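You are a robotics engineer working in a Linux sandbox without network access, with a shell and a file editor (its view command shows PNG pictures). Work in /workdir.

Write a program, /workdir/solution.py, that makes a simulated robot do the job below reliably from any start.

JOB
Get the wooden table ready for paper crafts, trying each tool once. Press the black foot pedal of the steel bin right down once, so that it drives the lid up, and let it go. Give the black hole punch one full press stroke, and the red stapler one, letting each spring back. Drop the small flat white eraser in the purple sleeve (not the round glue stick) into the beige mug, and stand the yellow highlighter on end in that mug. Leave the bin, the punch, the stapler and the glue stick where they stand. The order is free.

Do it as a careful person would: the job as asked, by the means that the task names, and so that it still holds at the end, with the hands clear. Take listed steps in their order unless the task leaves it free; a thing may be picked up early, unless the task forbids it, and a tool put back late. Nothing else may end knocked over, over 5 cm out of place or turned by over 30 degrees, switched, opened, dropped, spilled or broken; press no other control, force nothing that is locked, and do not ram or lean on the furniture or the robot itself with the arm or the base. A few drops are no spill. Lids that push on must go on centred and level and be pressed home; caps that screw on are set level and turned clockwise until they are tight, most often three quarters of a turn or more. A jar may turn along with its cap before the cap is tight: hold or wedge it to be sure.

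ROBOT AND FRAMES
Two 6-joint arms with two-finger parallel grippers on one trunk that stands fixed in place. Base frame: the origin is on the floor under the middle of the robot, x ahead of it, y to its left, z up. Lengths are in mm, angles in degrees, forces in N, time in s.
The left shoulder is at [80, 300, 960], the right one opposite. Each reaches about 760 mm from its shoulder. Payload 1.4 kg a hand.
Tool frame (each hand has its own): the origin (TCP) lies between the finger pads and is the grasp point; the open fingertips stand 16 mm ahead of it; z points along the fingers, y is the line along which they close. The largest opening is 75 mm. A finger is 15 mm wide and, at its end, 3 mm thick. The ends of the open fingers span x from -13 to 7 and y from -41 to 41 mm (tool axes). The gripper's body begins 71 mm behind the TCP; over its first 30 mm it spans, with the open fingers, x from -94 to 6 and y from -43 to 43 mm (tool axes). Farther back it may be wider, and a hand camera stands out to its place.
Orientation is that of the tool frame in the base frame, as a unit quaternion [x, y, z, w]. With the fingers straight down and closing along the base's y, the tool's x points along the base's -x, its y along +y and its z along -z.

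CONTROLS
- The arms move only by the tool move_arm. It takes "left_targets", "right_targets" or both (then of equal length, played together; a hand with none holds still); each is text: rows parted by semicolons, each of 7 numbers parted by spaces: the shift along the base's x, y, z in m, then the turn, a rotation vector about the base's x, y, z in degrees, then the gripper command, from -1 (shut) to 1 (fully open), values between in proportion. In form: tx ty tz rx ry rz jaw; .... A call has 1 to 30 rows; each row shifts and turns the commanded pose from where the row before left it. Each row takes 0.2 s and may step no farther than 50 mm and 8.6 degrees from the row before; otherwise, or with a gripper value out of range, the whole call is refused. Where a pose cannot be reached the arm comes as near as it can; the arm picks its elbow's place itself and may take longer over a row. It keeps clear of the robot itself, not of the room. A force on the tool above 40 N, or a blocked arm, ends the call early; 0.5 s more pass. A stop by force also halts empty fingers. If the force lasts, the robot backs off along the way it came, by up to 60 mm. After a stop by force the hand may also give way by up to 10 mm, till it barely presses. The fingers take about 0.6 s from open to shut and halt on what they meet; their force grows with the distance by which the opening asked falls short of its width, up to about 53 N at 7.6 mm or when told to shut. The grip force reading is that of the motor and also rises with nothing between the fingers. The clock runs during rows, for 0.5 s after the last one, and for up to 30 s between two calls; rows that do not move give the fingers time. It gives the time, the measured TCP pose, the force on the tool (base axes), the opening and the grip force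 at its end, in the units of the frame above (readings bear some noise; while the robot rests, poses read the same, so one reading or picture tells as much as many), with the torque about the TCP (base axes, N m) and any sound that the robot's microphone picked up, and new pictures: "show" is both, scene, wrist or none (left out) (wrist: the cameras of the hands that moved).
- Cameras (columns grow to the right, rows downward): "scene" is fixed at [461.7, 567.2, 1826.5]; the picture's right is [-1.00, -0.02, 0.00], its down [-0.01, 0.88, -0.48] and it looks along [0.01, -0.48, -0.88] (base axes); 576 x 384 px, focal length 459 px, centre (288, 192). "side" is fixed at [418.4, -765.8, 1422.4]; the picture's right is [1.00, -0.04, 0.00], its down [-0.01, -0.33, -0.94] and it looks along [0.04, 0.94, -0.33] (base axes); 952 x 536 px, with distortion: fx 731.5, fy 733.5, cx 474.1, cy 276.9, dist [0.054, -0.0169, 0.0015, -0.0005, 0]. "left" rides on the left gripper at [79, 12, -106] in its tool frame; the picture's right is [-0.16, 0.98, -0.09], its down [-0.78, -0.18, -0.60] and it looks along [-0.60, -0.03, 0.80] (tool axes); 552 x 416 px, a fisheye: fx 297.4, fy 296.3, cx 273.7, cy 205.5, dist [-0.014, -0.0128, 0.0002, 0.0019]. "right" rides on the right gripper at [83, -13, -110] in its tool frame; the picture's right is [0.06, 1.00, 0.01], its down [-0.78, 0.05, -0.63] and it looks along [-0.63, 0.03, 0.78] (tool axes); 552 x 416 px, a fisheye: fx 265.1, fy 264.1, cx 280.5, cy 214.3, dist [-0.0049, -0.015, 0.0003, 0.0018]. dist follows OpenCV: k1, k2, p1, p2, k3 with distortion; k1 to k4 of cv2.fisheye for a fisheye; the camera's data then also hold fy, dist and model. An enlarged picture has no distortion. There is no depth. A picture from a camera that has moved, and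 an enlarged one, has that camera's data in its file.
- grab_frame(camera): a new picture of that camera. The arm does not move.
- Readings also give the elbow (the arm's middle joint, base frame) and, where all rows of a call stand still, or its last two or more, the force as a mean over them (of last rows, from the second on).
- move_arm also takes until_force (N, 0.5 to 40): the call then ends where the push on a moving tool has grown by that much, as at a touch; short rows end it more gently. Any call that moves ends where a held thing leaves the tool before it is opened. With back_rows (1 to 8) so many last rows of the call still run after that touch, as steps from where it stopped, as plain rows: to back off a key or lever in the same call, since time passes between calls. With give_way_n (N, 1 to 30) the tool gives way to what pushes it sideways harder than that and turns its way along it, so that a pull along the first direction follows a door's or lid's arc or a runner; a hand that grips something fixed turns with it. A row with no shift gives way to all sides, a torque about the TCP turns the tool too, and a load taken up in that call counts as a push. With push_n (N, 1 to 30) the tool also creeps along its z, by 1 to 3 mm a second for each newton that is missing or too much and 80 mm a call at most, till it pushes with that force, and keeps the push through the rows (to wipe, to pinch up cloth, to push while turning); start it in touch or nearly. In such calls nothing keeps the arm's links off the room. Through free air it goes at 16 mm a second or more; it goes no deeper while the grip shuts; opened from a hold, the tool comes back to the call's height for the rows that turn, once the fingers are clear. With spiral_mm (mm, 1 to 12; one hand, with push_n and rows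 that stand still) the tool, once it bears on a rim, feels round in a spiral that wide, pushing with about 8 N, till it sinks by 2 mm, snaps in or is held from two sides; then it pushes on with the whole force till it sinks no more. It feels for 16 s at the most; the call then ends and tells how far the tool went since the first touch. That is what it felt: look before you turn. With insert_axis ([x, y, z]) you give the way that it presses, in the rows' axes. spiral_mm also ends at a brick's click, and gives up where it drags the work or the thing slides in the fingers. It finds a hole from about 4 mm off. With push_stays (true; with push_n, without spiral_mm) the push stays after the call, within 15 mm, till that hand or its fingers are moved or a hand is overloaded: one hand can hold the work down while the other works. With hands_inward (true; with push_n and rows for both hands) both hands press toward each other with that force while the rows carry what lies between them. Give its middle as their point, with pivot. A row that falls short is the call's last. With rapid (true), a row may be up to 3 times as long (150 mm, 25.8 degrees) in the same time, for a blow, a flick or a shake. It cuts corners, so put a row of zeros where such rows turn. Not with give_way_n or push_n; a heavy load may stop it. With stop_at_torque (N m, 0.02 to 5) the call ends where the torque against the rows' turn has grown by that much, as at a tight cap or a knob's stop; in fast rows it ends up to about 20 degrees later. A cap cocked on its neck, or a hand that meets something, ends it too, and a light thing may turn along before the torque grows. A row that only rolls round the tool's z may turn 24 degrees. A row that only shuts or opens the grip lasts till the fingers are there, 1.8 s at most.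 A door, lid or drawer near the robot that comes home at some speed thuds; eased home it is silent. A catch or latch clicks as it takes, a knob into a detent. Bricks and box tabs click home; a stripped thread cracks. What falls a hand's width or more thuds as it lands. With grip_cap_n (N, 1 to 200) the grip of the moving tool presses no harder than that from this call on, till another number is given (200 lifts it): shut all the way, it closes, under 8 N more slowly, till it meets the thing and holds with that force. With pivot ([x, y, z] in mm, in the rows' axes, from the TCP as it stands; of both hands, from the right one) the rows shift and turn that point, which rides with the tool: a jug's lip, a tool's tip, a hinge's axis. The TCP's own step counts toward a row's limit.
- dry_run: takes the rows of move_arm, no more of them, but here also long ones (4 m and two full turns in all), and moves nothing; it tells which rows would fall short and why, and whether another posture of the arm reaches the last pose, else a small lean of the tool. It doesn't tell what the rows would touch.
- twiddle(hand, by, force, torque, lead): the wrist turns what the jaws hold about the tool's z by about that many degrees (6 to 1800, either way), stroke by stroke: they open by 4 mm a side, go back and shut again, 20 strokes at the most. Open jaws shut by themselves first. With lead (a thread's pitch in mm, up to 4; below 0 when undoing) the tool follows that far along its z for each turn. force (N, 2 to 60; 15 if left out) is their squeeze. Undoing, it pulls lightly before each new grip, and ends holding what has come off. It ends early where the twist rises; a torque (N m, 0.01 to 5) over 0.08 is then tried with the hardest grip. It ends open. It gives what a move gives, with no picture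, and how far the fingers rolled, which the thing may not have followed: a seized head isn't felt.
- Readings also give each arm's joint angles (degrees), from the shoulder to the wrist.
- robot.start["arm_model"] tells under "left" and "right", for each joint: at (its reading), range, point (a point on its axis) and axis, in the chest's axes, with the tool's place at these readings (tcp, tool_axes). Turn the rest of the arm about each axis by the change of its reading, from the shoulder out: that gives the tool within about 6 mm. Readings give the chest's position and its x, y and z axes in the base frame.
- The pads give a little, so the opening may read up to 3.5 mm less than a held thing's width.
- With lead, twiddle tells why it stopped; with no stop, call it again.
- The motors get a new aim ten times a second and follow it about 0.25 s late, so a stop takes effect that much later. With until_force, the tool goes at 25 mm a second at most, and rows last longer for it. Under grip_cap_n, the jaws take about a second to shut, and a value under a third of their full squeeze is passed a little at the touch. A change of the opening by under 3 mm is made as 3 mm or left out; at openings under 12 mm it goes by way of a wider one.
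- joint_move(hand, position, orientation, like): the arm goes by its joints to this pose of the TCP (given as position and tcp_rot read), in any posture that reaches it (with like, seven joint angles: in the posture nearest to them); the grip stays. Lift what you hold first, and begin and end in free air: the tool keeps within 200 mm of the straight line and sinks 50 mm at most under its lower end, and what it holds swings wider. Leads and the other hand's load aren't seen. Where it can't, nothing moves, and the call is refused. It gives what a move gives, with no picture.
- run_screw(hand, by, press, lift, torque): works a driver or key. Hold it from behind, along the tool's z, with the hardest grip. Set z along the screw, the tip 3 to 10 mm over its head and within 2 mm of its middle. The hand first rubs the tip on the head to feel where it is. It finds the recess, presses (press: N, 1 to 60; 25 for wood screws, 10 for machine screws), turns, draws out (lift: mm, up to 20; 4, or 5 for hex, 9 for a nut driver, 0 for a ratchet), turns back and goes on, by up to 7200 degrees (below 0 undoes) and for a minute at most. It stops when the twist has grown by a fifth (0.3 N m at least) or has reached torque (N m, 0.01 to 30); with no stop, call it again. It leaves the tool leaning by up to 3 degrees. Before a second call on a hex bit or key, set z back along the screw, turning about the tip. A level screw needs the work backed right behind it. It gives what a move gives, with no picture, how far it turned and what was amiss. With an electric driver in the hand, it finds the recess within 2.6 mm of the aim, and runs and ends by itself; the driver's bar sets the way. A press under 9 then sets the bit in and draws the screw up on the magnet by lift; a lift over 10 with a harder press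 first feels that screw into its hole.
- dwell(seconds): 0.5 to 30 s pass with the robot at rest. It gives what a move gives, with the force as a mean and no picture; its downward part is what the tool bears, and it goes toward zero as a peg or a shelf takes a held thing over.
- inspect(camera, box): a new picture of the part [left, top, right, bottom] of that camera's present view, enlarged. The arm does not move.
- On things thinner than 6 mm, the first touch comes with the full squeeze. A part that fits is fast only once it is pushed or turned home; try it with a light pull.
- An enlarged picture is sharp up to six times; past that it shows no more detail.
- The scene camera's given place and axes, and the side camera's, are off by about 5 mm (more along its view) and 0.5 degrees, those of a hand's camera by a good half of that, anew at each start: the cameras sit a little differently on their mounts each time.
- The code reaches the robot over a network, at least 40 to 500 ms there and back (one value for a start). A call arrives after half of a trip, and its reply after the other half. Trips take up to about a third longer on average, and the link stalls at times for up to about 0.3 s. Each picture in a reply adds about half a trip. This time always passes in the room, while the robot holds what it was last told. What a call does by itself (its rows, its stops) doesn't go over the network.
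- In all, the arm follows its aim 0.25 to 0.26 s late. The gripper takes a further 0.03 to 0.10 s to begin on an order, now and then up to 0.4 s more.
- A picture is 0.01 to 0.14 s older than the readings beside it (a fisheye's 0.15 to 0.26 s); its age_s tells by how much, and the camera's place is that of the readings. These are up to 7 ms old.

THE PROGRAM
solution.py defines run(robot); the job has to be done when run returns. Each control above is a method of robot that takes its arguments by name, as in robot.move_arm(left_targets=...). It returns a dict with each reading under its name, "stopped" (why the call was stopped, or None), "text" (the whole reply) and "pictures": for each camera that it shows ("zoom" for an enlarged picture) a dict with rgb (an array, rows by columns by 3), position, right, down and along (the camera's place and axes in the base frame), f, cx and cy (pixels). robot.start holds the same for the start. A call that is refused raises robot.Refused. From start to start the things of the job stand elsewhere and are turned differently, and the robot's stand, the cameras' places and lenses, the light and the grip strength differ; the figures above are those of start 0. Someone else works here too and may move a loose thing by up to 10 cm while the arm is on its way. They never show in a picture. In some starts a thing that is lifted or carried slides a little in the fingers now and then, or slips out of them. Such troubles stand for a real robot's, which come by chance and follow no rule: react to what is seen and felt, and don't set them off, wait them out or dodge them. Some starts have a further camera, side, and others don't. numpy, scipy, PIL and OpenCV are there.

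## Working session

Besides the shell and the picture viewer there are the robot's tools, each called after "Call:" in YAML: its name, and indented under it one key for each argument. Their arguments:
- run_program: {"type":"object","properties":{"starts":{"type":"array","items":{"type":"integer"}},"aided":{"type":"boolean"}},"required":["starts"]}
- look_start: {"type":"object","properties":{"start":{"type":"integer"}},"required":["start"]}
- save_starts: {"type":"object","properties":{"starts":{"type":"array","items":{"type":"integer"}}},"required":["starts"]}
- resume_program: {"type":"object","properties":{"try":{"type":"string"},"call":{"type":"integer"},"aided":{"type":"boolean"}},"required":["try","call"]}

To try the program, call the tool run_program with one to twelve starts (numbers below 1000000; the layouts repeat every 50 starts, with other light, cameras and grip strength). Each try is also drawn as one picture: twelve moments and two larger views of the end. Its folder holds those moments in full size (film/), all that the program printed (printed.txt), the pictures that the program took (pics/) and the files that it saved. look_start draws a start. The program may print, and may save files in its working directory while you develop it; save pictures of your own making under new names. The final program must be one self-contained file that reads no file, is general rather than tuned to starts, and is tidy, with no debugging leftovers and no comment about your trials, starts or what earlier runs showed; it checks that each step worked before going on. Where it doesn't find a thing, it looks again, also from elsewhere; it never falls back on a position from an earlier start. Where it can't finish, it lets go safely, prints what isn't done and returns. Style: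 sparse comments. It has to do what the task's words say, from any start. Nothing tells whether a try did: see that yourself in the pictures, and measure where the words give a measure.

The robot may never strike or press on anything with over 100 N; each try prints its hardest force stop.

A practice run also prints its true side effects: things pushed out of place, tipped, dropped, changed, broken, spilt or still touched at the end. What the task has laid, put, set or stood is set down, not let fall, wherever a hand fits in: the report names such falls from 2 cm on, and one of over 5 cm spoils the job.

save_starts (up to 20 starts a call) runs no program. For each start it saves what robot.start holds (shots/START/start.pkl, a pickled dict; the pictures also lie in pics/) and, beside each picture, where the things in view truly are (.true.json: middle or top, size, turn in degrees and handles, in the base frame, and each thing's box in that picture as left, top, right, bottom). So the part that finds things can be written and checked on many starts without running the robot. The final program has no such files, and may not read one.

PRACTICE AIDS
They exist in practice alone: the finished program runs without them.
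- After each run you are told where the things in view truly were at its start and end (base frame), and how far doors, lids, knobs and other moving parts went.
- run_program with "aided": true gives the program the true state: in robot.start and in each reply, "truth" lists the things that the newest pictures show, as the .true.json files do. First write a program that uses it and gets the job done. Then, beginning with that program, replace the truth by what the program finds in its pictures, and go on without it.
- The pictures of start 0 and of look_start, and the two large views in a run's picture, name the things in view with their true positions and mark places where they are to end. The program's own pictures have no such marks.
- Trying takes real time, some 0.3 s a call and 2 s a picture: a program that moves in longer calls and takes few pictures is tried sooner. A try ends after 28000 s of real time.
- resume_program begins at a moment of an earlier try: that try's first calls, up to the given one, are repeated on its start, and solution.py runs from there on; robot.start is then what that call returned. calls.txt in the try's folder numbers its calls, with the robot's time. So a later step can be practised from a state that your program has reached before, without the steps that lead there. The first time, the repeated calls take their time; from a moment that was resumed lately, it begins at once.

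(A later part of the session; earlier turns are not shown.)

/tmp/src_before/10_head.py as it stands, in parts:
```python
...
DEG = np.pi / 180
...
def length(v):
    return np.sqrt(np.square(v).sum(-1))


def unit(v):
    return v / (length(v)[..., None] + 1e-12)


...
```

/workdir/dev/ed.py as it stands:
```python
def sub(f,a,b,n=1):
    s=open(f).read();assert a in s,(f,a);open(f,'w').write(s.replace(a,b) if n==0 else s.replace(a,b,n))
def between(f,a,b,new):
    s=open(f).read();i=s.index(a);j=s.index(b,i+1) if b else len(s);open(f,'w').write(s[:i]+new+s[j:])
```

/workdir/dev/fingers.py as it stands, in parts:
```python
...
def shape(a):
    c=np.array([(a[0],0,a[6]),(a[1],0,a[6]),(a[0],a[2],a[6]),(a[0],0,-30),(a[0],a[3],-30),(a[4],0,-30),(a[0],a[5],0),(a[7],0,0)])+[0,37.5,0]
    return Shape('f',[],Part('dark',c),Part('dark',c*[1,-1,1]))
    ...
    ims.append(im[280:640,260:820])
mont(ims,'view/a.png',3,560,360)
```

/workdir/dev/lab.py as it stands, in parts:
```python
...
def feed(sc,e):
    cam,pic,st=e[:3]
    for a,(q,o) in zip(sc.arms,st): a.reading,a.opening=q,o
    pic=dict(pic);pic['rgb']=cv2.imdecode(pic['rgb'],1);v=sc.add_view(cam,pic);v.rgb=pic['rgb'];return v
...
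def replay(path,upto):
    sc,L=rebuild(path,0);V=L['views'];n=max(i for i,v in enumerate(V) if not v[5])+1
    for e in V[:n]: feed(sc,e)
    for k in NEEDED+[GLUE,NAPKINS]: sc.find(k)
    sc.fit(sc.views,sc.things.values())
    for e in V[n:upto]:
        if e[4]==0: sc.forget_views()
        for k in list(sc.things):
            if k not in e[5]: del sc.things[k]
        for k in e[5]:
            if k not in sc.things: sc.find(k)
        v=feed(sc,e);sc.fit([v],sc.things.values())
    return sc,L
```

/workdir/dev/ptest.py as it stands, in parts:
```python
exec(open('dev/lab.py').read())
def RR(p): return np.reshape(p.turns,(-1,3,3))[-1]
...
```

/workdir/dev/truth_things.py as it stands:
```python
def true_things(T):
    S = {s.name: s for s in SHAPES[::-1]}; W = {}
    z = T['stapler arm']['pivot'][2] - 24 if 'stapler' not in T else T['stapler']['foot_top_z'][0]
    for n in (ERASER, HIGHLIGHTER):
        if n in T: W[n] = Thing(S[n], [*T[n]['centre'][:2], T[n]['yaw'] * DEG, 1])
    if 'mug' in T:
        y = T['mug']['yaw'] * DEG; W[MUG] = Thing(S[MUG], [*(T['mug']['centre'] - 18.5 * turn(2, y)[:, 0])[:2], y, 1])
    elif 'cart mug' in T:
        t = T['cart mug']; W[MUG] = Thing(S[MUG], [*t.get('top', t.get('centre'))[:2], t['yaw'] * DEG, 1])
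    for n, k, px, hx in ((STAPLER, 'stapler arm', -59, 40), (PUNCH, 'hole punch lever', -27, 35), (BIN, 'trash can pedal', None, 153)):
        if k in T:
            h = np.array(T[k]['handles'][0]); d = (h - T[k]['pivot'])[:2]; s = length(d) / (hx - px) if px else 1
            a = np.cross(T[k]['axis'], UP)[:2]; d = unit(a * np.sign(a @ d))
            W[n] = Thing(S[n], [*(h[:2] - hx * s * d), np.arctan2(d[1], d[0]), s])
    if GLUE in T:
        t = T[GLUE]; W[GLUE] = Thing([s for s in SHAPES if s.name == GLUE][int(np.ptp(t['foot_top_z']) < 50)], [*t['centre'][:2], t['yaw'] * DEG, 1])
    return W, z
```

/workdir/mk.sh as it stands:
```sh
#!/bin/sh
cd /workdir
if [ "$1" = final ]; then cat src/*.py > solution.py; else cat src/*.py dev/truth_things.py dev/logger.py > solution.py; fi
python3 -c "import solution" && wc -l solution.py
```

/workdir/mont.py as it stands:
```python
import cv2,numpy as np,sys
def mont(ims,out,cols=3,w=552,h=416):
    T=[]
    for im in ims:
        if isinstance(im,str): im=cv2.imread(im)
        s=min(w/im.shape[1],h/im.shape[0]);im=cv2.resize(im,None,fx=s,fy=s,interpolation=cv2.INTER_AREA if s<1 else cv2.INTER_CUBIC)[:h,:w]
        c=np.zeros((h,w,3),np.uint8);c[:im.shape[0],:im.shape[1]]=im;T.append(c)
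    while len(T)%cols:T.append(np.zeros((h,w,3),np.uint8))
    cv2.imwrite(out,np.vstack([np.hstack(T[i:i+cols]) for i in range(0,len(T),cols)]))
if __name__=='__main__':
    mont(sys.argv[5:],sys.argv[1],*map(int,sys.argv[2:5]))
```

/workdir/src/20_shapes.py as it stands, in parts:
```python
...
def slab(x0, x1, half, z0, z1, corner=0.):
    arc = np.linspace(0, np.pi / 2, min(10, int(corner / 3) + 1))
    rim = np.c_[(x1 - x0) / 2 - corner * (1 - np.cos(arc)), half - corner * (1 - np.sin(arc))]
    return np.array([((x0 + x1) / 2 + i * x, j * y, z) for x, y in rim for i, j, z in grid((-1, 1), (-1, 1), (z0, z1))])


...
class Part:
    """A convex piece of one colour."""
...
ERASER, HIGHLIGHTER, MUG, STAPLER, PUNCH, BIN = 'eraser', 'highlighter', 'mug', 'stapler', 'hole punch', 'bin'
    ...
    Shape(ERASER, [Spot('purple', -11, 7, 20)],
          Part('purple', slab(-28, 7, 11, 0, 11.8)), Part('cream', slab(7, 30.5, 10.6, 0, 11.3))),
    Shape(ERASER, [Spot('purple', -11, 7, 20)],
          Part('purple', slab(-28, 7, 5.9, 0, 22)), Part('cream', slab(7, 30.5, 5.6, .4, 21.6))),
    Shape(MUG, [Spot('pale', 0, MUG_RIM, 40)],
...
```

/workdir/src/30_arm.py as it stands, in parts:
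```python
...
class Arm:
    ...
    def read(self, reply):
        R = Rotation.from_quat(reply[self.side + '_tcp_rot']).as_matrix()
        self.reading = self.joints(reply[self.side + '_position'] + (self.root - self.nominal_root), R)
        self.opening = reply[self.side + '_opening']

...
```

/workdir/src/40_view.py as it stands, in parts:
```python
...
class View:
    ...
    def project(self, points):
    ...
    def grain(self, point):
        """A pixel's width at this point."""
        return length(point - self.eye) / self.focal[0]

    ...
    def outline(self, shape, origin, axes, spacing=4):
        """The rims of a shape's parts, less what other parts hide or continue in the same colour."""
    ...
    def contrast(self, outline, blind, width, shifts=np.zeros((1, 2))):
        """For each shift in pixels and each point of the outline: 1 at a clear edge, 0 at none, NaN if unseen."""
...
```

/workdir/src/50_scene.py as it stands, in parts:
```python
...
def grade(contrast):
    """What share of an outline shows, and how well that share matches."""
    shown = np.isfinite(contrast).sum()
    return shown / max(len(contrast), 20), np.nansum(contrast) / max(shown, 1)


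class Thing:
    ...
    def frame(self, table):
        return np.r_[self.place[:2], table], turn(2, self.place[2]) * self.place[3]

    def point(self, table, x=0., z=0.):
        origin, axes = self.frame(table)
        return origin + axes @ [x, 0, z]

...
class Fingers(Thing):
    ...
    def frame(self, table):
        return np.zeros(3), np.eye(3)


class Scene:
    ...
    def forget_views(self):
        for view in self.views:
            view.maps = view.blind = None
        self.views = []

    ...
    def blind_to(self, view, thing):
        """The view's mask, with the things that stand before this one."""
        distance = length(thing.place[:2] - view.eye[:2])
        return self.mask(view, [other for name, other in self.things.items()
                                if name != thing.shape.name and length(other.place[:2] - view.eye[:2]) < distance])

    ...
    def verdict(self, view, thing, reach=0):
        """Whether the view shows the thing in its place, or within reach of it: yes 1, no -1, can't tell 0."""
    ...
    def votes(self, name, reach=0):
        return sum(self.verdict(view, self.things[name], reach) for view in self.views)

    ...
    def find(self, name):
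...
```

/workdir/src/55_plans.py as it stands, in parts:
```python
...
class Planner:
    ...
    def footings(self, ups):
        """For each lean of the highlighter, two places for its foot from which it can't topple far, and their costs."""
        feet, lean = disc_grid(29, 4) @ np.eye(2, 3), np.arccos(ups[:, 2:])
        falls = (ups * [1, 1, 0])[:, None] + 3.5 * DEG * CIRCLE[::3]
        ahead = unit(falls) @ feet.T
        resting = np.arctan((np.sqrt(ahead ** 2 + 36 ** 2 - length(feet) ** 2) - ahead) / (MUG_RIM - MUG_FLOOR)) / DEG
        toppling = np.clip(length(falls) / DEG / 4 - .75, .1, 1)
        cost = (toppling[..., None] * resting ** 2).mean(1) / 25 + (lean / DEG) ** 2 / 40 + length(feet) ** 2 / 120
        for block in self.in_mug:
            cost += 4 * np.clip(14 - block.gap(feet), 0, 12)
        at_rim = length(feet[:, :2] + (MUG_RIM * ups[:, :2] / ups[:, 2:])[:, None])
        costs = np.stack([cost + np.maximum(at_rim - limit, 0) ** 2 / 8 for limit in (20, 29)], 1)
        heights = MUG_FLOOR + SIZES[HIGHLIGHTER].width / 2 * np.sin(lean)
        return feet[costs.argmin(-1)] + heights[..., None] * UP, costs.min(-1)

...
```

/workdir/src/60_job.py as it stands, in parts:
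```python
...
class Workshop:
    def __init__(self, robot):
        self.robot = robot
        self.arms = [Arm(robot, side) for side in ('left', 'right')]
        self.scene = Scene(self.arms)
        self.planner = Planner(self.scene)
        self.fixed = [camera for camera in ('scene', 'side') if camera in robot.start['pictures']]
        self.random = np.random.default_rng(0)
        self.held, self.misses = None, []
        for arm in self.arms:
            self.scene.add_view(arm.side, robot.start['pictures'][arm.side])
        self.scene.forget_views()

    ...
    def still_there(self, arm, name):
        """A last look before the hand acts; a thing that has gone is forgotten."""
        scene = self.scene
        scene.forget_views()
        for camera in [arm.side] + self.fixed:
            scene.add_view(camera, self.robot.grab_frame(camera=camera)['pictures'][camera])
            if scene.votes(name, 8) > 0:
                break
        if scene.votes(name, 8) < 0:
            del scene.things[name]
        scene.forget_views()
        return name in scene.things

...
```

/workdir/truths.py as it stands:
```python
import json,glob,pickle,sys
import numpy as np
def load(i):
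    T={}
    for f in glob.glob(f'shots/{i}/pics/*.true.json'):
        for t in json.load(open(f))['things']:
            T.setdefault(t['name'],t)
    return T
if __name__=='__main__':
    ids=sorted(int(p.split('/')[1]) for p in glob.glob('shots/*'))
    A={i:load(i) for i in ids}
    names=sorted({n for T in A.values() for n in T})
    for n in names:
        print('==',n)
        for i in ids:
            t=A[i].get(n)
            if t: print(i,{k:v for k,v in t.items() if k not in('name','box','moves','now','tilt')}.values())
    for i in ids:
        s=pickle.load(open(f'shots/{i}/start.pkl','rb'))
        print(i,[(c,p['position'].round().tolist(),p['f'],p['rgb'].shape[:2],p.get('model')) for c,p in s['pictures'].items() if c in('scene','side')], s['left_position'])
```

```bash
cd /workdir && python3 dev/sum.py runs/025_* | sed -E 's/ +\[[^]]*\] true \[[^]]*\]//; s/bin:[^)]*\) //; s/sta:[^)]*\) //' | cut -c1-420; echo; grep -n "plan eraser" -B1 -A10 runs/025_start175/notes.txt | cut -c1-150 | head -42
```

```text
025_start165 hol:r60t40(16.0@18.5 F[23.5] x10 tr15.4) era:l77t18 mug:l48t40  hig:l48t25 mug:l7t68 mug:l3t72 mug:l4t69 upright | Done. [155
025_start166 hol:l66t45(16.0@16.0 F[22.3, 29.0] x16 tr19.1) era:l68t40 mug:l53t35  hig:l86t10 {[122|26] LAY} hig:l32t20 mug:l23t69 upright | Done. [160
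025_start167 hol:r75t50(16.0@13.5 F[20.5, 27.0] x11 tr12.4) {[87|19] in place eraser False } era:r132t33 mug:r65t65 {[116|30] shows eraser False} {[118|32] shows eraser False}  hig:l98t10 {[130|35] LAY} hig:l43t30 mug:l31t58 mug:l31t54 upright | Done. [174
025_start168 hol:r62t40(16.0@16.0 F[18.5] x14 tr15.4) era:l52t10 mug:l47t35  hig:l83t33 mug:l34t62 lean36 | Done. [139
025_start169 hol:l75t55(16.0@16.0 F[19.5, 24.0] x12 tr15.1) era:l63t20 mug:l58t50  hig:l60t14 mug:l34t79 upright | Done. [140
025_start171 hol:r51t35(16.0@13.5 F[18.5] x12 tr14.) era:l65t14 mug:l46t30  hig:l59t14 mug:l45t76 lean40 | Done. [141
025_start172 hol:r97t55(16.0@13.5 F[17.7, 21.9] x12 tr14.5) era:l62t30 mug:l55t45  hig:l139t40 {[123|27] LAY} hig:l60t31 mug:l38t61 upright | Done. [162
025_start174 hol:l65t45(16.0@18.5 F[22.2, 28.0] x15 tr16.6) {[88|19] find eraser False } {[93|22] in place eraser False } era:l92t15 mug:l45t35  hig:l31t21 mug:l19t71 upright | Done. [151
025_start175 hol:l60t40(16.0@16.0 F[21.0] x12 tr16.3) era:l49t0 {[95|21] GONE eraser} {[101|24] find eraser False } {[101|24] TROUBLE the eraser is not in the hand} era:l69t41 {[117|33] GONE eraser} {[123|36] TROUBLE the eraser is not in the hand} era:l69t41 {[134|42] GONE eraser} {[140|45] find eraser False } {[140|45] TROUBLE the eraser is not in the hand} era:l69t41 {[158|54] GONE eraser} {[164|57] TROUBLE the era
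025_start176 hol:r294t75(16.0@13.5 F[15.7, 20.7] x10 tr12.7) era:r89t40 mug:r77t80 {[102|24] shows eraser False}  hig:l94t25 mug:l26t70 upright | Done. [134
025_start177 hol:r65t35(16.0@16.0 F[21.0] x10 tr15.7) era:l58t11 mug:l48t40  hig:l48t30 mug:l37t59 mug:l37t56 {[139|39] shows highlighter False} upright | Done. [141
025_start207 {[22|7] find glue stick False } hol:r61t35(16.0@13.5 F[18.5] x15 tr16.3) era:l57t21 mug:l51t45  {[117|29] in place highlighter False } hig:l50t30 mug:l39t59 upright | Done. [143

63-[89|18] in place eraser True {'sta': 0, 'hig': 1, 'era': 1, 'mug': 2, 'hol': 1, 'bin': 0, 'glu': 1, 'nap': 1} err(-2,-0,0,0)
64:[89|18] plan eraser left cost 49 tilt 0 bank 0 0 True [-31.8  29.4  83.1  67.5   0.   62. ]
65-[90|18]       truth eraser [411.0, 135.0, 900.0] -> [424.0, 63.0, 900.0] -94.0 0
66-[90|18]    at [-0.2  0.7 18.7] rot 1 lag 1 aimz 3 open 49.7 [5.0, -3.0, 1.2] 
67-[91|18]    at [ 0.1 -0.3  0.3] rot 1 lag 1 aimz 1 open 49.7 [3.2, -2.1, 1.2] 
68-[92|18]    at [-0.  -0.3 -0.9] rot 1 lag 1 aimz -0 open 49.7 [4.1, -1.4, 2.1] 
69-[95|21] GONE eraser
70-[96|21]    at [-0.8 -0.6 54.7] rot 1 lag 1 aimz 5 open 49.7 [-3.0, 2.3, -2.9] 
71-[101|24] find eraser False 
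72-[101|24] TROUBLE the eraser is not in the hand
73-[106|27] find eraser [422.7  62.5   4.6   1. ] err(-1,-0,1,-0)
74-[111|30] in place eraser True {'sta': 3, 'hig': 2, 'mug': 2, 'hol': 0, 'bin': 2, 'glu': 2, 'nap': 2, 'era': 1} err(-1,-0,0,-0)
75:[111|30] plan eraser left cost 69 tilt 41 bank 10 -40 True [-24.8  17.  105.4  32.7 -33.7  65.5]
76-[112|30]    at [-10.2   0.5  27.8] rot 1 lag 1 aimz -7 open 49.7 [0.1, 0.9, 2.0] 
77-[113|30]    at [0.1 0.1 3.2] rot 0 lag 0 aimz -12 open 49.7 [0.0, 2.5, 6.5] 
78-[114|30]    at [-0.   0.1  3. ] rot 1 lag 1 aimz -17 open 49.7 [1.5, 2.0, 9.1] 
79-[117|33] GONE eraser
80-[118|33]    at [-21.1  -6.3  48.8] rot 1 lag 1 aimz 7 open 49.7 [-0.5, -1.4, -2.0] 
81-[123|36] find eraser [422.6  62.2   4.6   1. ] err(-1,-1,0,-0)
82-[123|36] TROUBLE the eraser is not in the hand
83-[128|39] in place eraser True {'sta': 3, 'hig': 2, 'mug': 2, 'hol': 0, 'bin': 2, 'glu': 2, 'nap': 2, 'era': 1} err(-1,-1,0,0)
84:[128|39] plan eraser left cost 69 tilt 41 bank 10 -40 True [-24.8  17.  105.4  32.6 -33.7  65.4]
85-[129|39]    at [-8.9  0.  27. ] rot 1 lag 1 aimz -6 open 49.7 [-0.2, 1.7, 2.8] 
86-[130|39]    at [-1.   0.4  3.5] rot 1 lag 1 aimz -12 open 49.7 [2.4, 1.8, 6.3] 
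87-[131|39]    at [-0.9  0.5  3.1] rot 1 lag 1 aimz -16 open 49.7 [3.4, 3.8, 9.9] 
88-[134|42] GONE eraser
89-[135|42]    at [-21.3  -6.1  48.8] rot 1 lag 1 aimz 7 open 49.7 [-0.5, -0.7, -2.6] 
90-[140|45] find eraser False 
91-[140|45] TROUBLE the eraser is not in the hand
92-[145|48] find eraser [422.   62.4   4.6   1. ] err(-2,-1,0,-0)
93-[150|51] in place eraser True {'sta': 3, 'hig': 2, 'mug': 2, 'hol': 0, 'bin': 2, 'glu': 2, 'nap': 2, 'era': 1} err(-2,-0,0,0)
94:[150|51] plan eraser left cost 69 tilt 41 bank 10 -40 True [-24.8  17.1 105.4  32.7 -33.8  65.6]
95-[151|51]    at [-8.3 -0.9 28. ] rot 1 lag 1 aimz -7 open 49.7 [0.8, 0.6, 2.4] 
96-[152|51]    at [-2.   0.5  3.5] rot 1 lag 1 aimz -13 open 49.7 [0.9, 3.4, 7.9] 
97-[153|51]    at [-1.9  0.5  3.1] rot 1 lag 1 aimz -17 open 49.7 [1.0, 4.1, 10.0] 
98-[154|51]    at [-1.7  0.4  3.1] rot 1 lag 1 aimz -17 open 49.7 [3.2, 4.9, 10.5] 
99-[155|51]    at [-1.7  0.4  3. ] rot 1 lag 1 aimz -17 open 49.7 [1.4, 5.0, 9.4] 
100-[158|54] GONE eraser
101-[159|54]    at [-21.4  -5.8  47.9] rot 1 lag 1 aimz 8 open 49.7 [0.8, -1.9, -2.3] 
102-[164|57] find eraser [421.9  62.3   4.6   1. ] err(-2,-1,0,-0)
103-[164|57] TROUBLE the eraser is not in the hand
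104-[169|60] in place eraser True {'sta': 3, 'hig': 2, 'mug': 2, 'hol': 0, 'bin': 2, 'glu': 2, 'nap': 2, 'era': 1} err(-2,-1,0,0)
```

```bash
cd /workdir && cat > /tmp/a.py <<'E'
exec(open('dev/lab.py').read())
ims=[]
def crop(sc,v,t,r=60,out=300):
    c=v.project(t.point(sc.table,z=t.shape.spots[0].z));h=r/v.grain(t.point(sc.table));k=out/2/h
    M=np.array([[k,0,out/2-k*c[0]],[0,k,out/2-k*c[1]]]);im=cv2.warpAffine(np.ascontiguousarray(v.rgb[...,::-1]),M,(out,out),flags=cv2.INTER_CUBIC)
    o=v.outline(t.shape,*t.frame(sc.table));bl=sc.blind_to(v,t);cc=v.contrast(o,bl,3)[0]
    for u,x in zip(v.project(o.points),cc):
        cv2.circle(im,tuple((M@np.r_[u,1]).round().astype(int).tolist()),1,(255,0,0) if not np.isfinite(x) else (0,255,0) if x>.5 else (255,0,255),-1)
    g=grade(cc[o.parts==0]);cv2.putText(im,f'{v.station[0]} {g[0]:.2f} {g[1]:.2f} {grade(cc)[1]:.2f} v{sc.verdict(v,t)} {sc.verdict(v,t,8)}',(3,14),0,.45,(0,255,255),1)
    return im
for path,upto,name in (('025_start175',36,ERASER),('025_start174',22,ERASER),('024_start163',25,ERASER),('024_start161',16,PUNCH)):
    sc,L=replay('runs/'+path,upto)
    ims+=[crop(sc,v,sc.things[name],60 if name==ERASER else 100,250) for v in sc.views[-3:]]
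ims+=[ims[0]*0]*(-len(ims)%6)
cv2.imwrite('view/a.png',np.vstack([np.hstack(ims[i:i+6]) for i in range(0,len(ims),6)]))
E
sed -n '3,10p' /tmp/a.py >> dev/lab.py; python3 /tmp/a.py
```

```text
Traceback (most recent call last):
  File "/tmp/a.py", line 13, in <module>
    ims+=[crop(sc,v,sc.things[name],60 if name==ERASER else 100,250) for v in sc.views[-3:]]
                    ~~~~~~~~~^^^^^^
KeyError: 'eraser'
```

View /workdir/view/a.png

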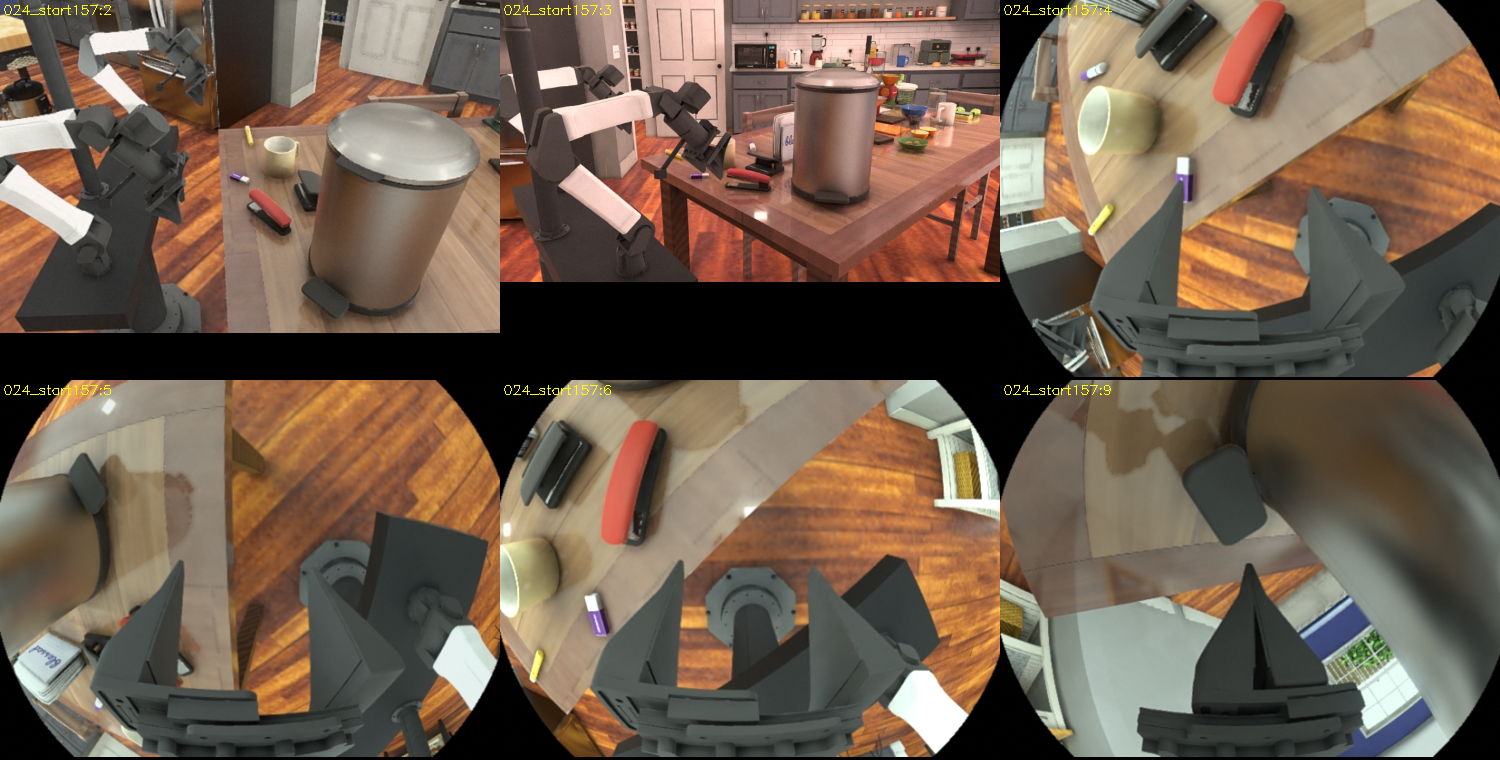

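```bash
cd /workdir && sed -i "s/175',36/175',33/; s/174',22/174',19/; s/163',25/163',22/; s/161',16/161',13/" /tmp/a.py && python3 /tmp/a.py && echo ok
```

```text
Traceback (most recent call last):
  File "/tmp/a.py", line 13, in <module>
    ims+=[crop(sc,v,sc.things[name],60 if name==ERASER else 100,250) for v in sc.views[-3:]]
                    ~~~~~~~~~^^^^^^
KeyError: 'eraser'
```

```bash
cd /workdir && python3 - <<'E'
exec(open('/workdir/dev/ed.py').read())
sub('dev/lab.py',"        if e[4]==0: sc.forget_views()\n","")
sub('dev/lab.py',"        v=feed(sc,e);sc.fit","        if e[4]==0: sc.forget_views()\n        v=feed(sc,e);sc.fit")
E
python3 /tmp/a.py && echo ok
```

```text
ok
```

View /workdir/view/a.png

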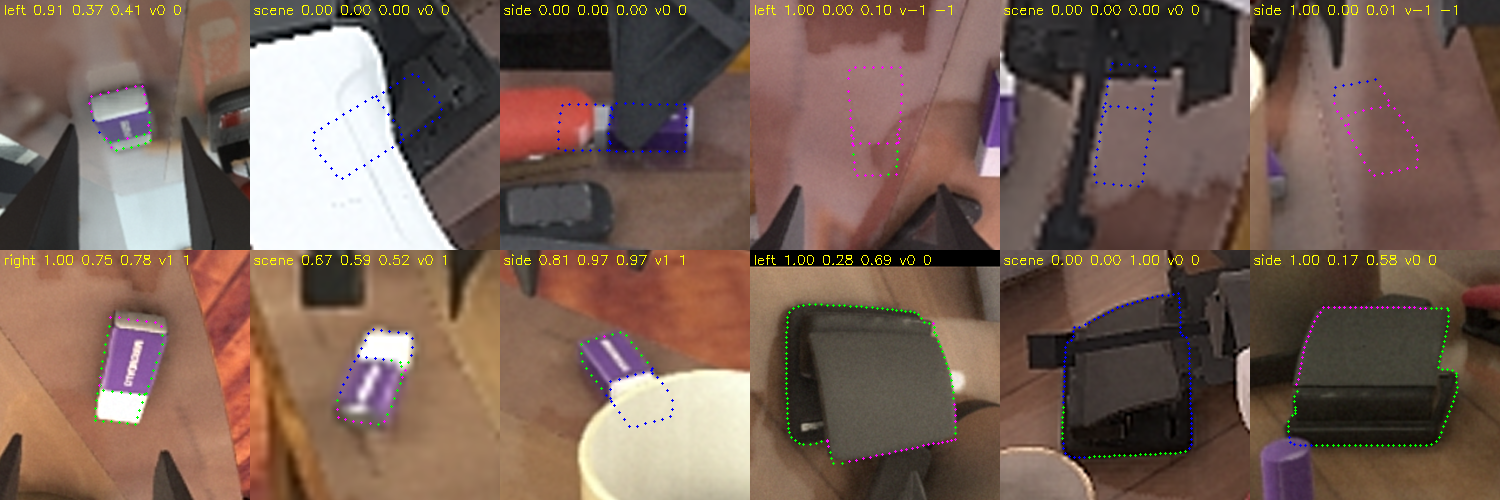

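```bash
cd /workdir && python3 - <<'E'
exec(open('/workdir/dev/ed.py').read())
f='src/20_shapes.py'
sub(f,"Part('cream', slab(7, 30.5, 10.6, 0, 11.3))),","Part('cream', slab(7, 30.5, 10.6, 0, 11.3)),\n          Part(None, slab(-32, -28, 12.5, -1.5, 13))),")
sub(f,"Part('cream', slab(7, 30.5, 5.6, .4, 21.6))),","Part('cream', slab(7, 30.5, 5.6, .4, 21.6)),\n          Part(None, slab(-32, -28, 7.4, -1.5, 23))),")
f='src/60_job.py'
sub(f,"self.held, self.misses = None, []","self.held, self.misses, self.gone_from = None, [], {}")
sub(f,'''        """A last look before the hand acts; a thing that has gone is forgotten."""
        scene = self.scene
''','''        """A last look before the hand acts. A thing that has gone is forgotten, but only once from each place."""
        scene, place = self.scene, self.scene.things[name].place[:2]
''')
sub(f,"""        if scene.votes(name, 8) < 0:
            del scene.things[name]
""","""        if scene.votes(name, 8) < 0 and length(place - self.gone_from.get(name, np.inf)) > 8:
            self.gone_from[name] = place
            del scene.things[name]
""")
E
./mk.sh; for s in 168 171; do echo == $s; tac runs/025_start$s/notes.txt | sed '/plan mug/q' | tac | cut -c1-150; grep "on floor" runs/025_start$s/notes.txt; done
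cat > /tmp/b.py <<'E'
exec(open('dev/lab.py').read())
for path,upto in (('025_start175',33),('025_start175',24),('025_start175',42),('024_start163',22)):
    sc,L=replay('runs/'+path,upto)
    if ERASER not in sc.things: print(sc.find(ERASER))
    if ERASER in sc.things: print(path,upto,[sc.verdict(v,sc.things[ERASER],8) for v in sc.views],sc.things[ERASER].place)
E
python3 /tmp/b.py; grep "find eraser" runs/024_start163/notes.txt
```

```text
1569 solution.py
== 168
[127|29] plan mug left cost 34 tilt 62 bank 5 30 True [-29.2  20.6  87.1  20.9  40.1 -21.1]
[129|31] in hand highlighter [39.8  0.  35.3] 30 -> [38.9  0.  36.3] 32 true [38.3 -2.8 35.9]
[130|31]       truth highlighter [548.0, 130.0, 1097.0] -> [560.0, 142.0, 987.0] 78.0 91
[130|31]    at [2.2 1.5 9.7] rot 1 lag 1 aimz 5 open 15.0 [4.9, -3.4, 1.2] 
[131|31]       truth highlighter [560.0, 142.0, 987.0] -> [560.0, 145.0, 977.0] 77.0 91
[131|31]    at [-0.2 -0.1 -0.5] rot 1 lag 1 aimz 6 open 15.0 [4.1, -3.7, 2.4] 
[135|34]       truth highlighter [560.0, 145.0, 977.0] -> [556.0, 139.0, 976.0] 72.0 94
[135|34]    at [ 0.3 -0.2 -1. ] rot 1 lag 1 aimz 6 open 33.0 [-1.3, 0.3, -1.2] 
[136|34]       truth highlighter [556.0, 139.0, 976.0] -> [539.0, 133.0, 966.0] 46.0 123
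[139|35] shows highlighter True
[110|24] on floor [  8.6  -3.9 160. ] true [ 10.1  -4.2 161. ] eye [ -1.   27.  291.1]
== 171
[129|29] plan mug left cost 45 tilt 76 bank 7 10 True [-43.5  13.5 110.2  -7.6  57.2 -15.5]
[131|31] in hand highlighter [45.3  0.  18.2] 10 -> [45.3  0.  18.2] 10 true [48.2 -2.  22.2]
[132|31]       truth highlighter [495.0, 78.0, 1084.0] -> [500.0, 91.0, 978.0] 129.0 88
[132|31]    at [-1.7 -0.3 19.2] rot 0 lag 0 aimz -4 open 15.1 [-0.8, -1.3, 1.7] 
[133|31]       truth highlighter [500.0, 91.0, 978.0] -> [502.0, 91.0, 963.0] 129.0 88
[133|31]    at [ 0.3 -0.3  3.5] rot 1 lag 1 aimz -8 open 15.1 [-4.4, 3.1, 2.2] 
[137|34]       truth highlighter [502.0, 91.0, 963.0] -> [483.0, 73.0, 952.0] 75.0 130
[137|34]    at [ 0.3 -0.1  3.4] rot 1 lag 1 aimz -8 open 33.0 [-1.8, 0.1, 2.2] 
[141|35] shows highlighter True
[115|24] on floor [  4.   -1.8 180. ] true [  3.5  -1.7 175. ] eye [ 22.9   9.3 302. ]
025_start175 33 [1, 0, 0] [422.8  62.9   4.6   1. ]
False
025_start175 42 [1, 0, 0] [422.7  62.7   4.6   1. ]
024_start163 22 [1, 1, 1] [453.3 -33.4   0.9   1. ]
[22|7] find eraser [455.6 -33.7   0.9   1. ] err(3,-6,-0,-0)
[90|22] find eraser False 
[95|25] find eraser [452.6 -32.2   1.    1. ] err(-0,-4,-1,1)
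```

```bash
cd /workdir && nproc && (seq 0 37 | xargs -P 6 -n 1 python3 dev/ptest.py | sort -n | sed -E 's/\| bin.*era:[^|]*\| hig/hig/' > /tmp/before.txt) && python3 - <<'E'
exec(open('/workdir/dev/ed.py').read())
f='src/55_plans.py'
sub(f,"        ahead = unit(falls) @ feet.T\n","        rocks_back = length(falls)[..., None] < 8 * DEG\n        ahead = unit(np.where(rocks_back, -falls, falls)) @ feet.T\n")
E
(seq 0 37 | xargs -P 6 -n 1 python3 dev/ptest.py | sort -n | sed -E 's/\| bin.*era:[^|]*\| hig/hig/' > /tmp/after.txt); paste <(sed -E 's/\| [0-9]+s//; s/hig://g' /tmp/before.txt) <(sed -E 's/\| [0-9]+s//; s/hig://g' /tmp/after.txt) | awk -F'\t' '$1!=$2'; grep -o 'lean[0-9]*' /tmp/after.txt | sort | uniq -c | tr '\n' ' '
```

```text
2
Still running in the background as job /tmp/bash_jobs.1000/c940488ebbf6 (pid 9161).
```

```bash
cat /tmp/bash_jobs.1000/c940488ebbf6/stdout | cut -c1-260; cat /tmp/bash_jobs.1000/c940488ebbf6/stderr | tail -3
```

```text
2
1 l48/t30 b0 l30>l10/t60 lean0 ft0 	1 l46/t21 b5 l20>l10/t72 lean3 ft-14 
3 l48/t25 b15 l20>l5/t68 lean2 ft8 	3 l50/t25 b15 l20>l7/t70 lean0 ft0 
5 l21/t20 b0 l20>l6/t68 lean2 ft8 	5 l22/t30 b0 l30>l3/t60 lean0 ft0 
9 l76/t30 b0 l-30>lay201 | l14/t20 b0 l20>l5/t68 lean2 ft8 	9 l77/t30 b0 l-30>lay201 | l15/t30 b0 l30>l3/t60 lean0 ft0 
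10 l61/t20 b0 l-20>lay10 | l15/t20 b0 l20>l6/t68 lean2 ft8 	10 l62/t20 b0 l-20>lay10 | l16/t30 b0 l30>l3/t60 lean0 ft0 
11 l72/t21 b5 l-20>lay97 | l14/t20 b0 l20>l5/t68 lean2 ft8 	11 l73/t21 b5 l-20>lay97 | l16/t30 b0 l30>l3/t60 lean0 ft0 
15 l49/t18 b15 l10>l17/t74 lean6 ft12 	15 l52/t25 b15 l20>l8/t70 lean0 ft0 
16 l58/t10 b0 l-10>lay34 | l14/t20 b0 l20>l5/t68 lean2 ft8 	16 l59/t10 b0 l-10>lay34 | l15/t30 b0 l30>l2/t60 lean0 ft0 
19 l33/t22 b10 l20>l5/t68 lean2 ft8 	19 l36/t22 b10 l20>l8/t70 lean0 ft0 
20 l74/t21 b5 l-20>lay88 | l22/t20 b0 l20>l12/t68 lean2 ft8 	20 l75/t21 b5 l-20>lay88 | l23/t30 b0 l30>l10/t60 lean0 ft0 
21 l34/t22 b10 l20>l7/t68 lean2 ft8 	21 l35/t22 b10 l20>l8/t70 lean0 ft0 
23 l61/t28 b20 l20>l5/t68 lean2 ft8 	23 l63/t28 b20 l20>l7/t70 lean0 ft0 
24 l17/t21 b5 l20>l6/t68 lean2 ft8 	24 l19/t21 b5 l20>l8/t70 lean0 ft0 
27 l15/t20 b0 l20>l7/t68 lean2 ft8 	27 l16/t30 b5 l30>l3/t60 lean0 ft0 
28 l64/t30 b0 l-30>lay18 | l14/t20 b0 l20>l5/t68 lean2 ft8 	28 l65/t30 b0 l-30>lay18 | l15/t30 b0 l30>l3/t60 lean0 ft0 
35 l22/t20 b0 l20>l6/t68 lean2 ft8 	35 l25/t20 b0 l20>l9/t70 lean0 ft0 
36 l25/t30 b5 l30>l10/t60 lean0 ft0 	36 l23/t21 b5 l20>l10/t72 lean3 ft-14 
37 l78/t20 b0 l-20>lay282 | l14/t20 b0 l20>l5/t68 lean2 ft8 	37 l79/t20 b0 l-20>lay282 | l15/t30 b0 l30>l2/t60 lean0 ft0 
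     36 lean0       2 lean3 
```

```bash
cd /workdir && ./mk.sh
```

```text
1570 solution.py
```

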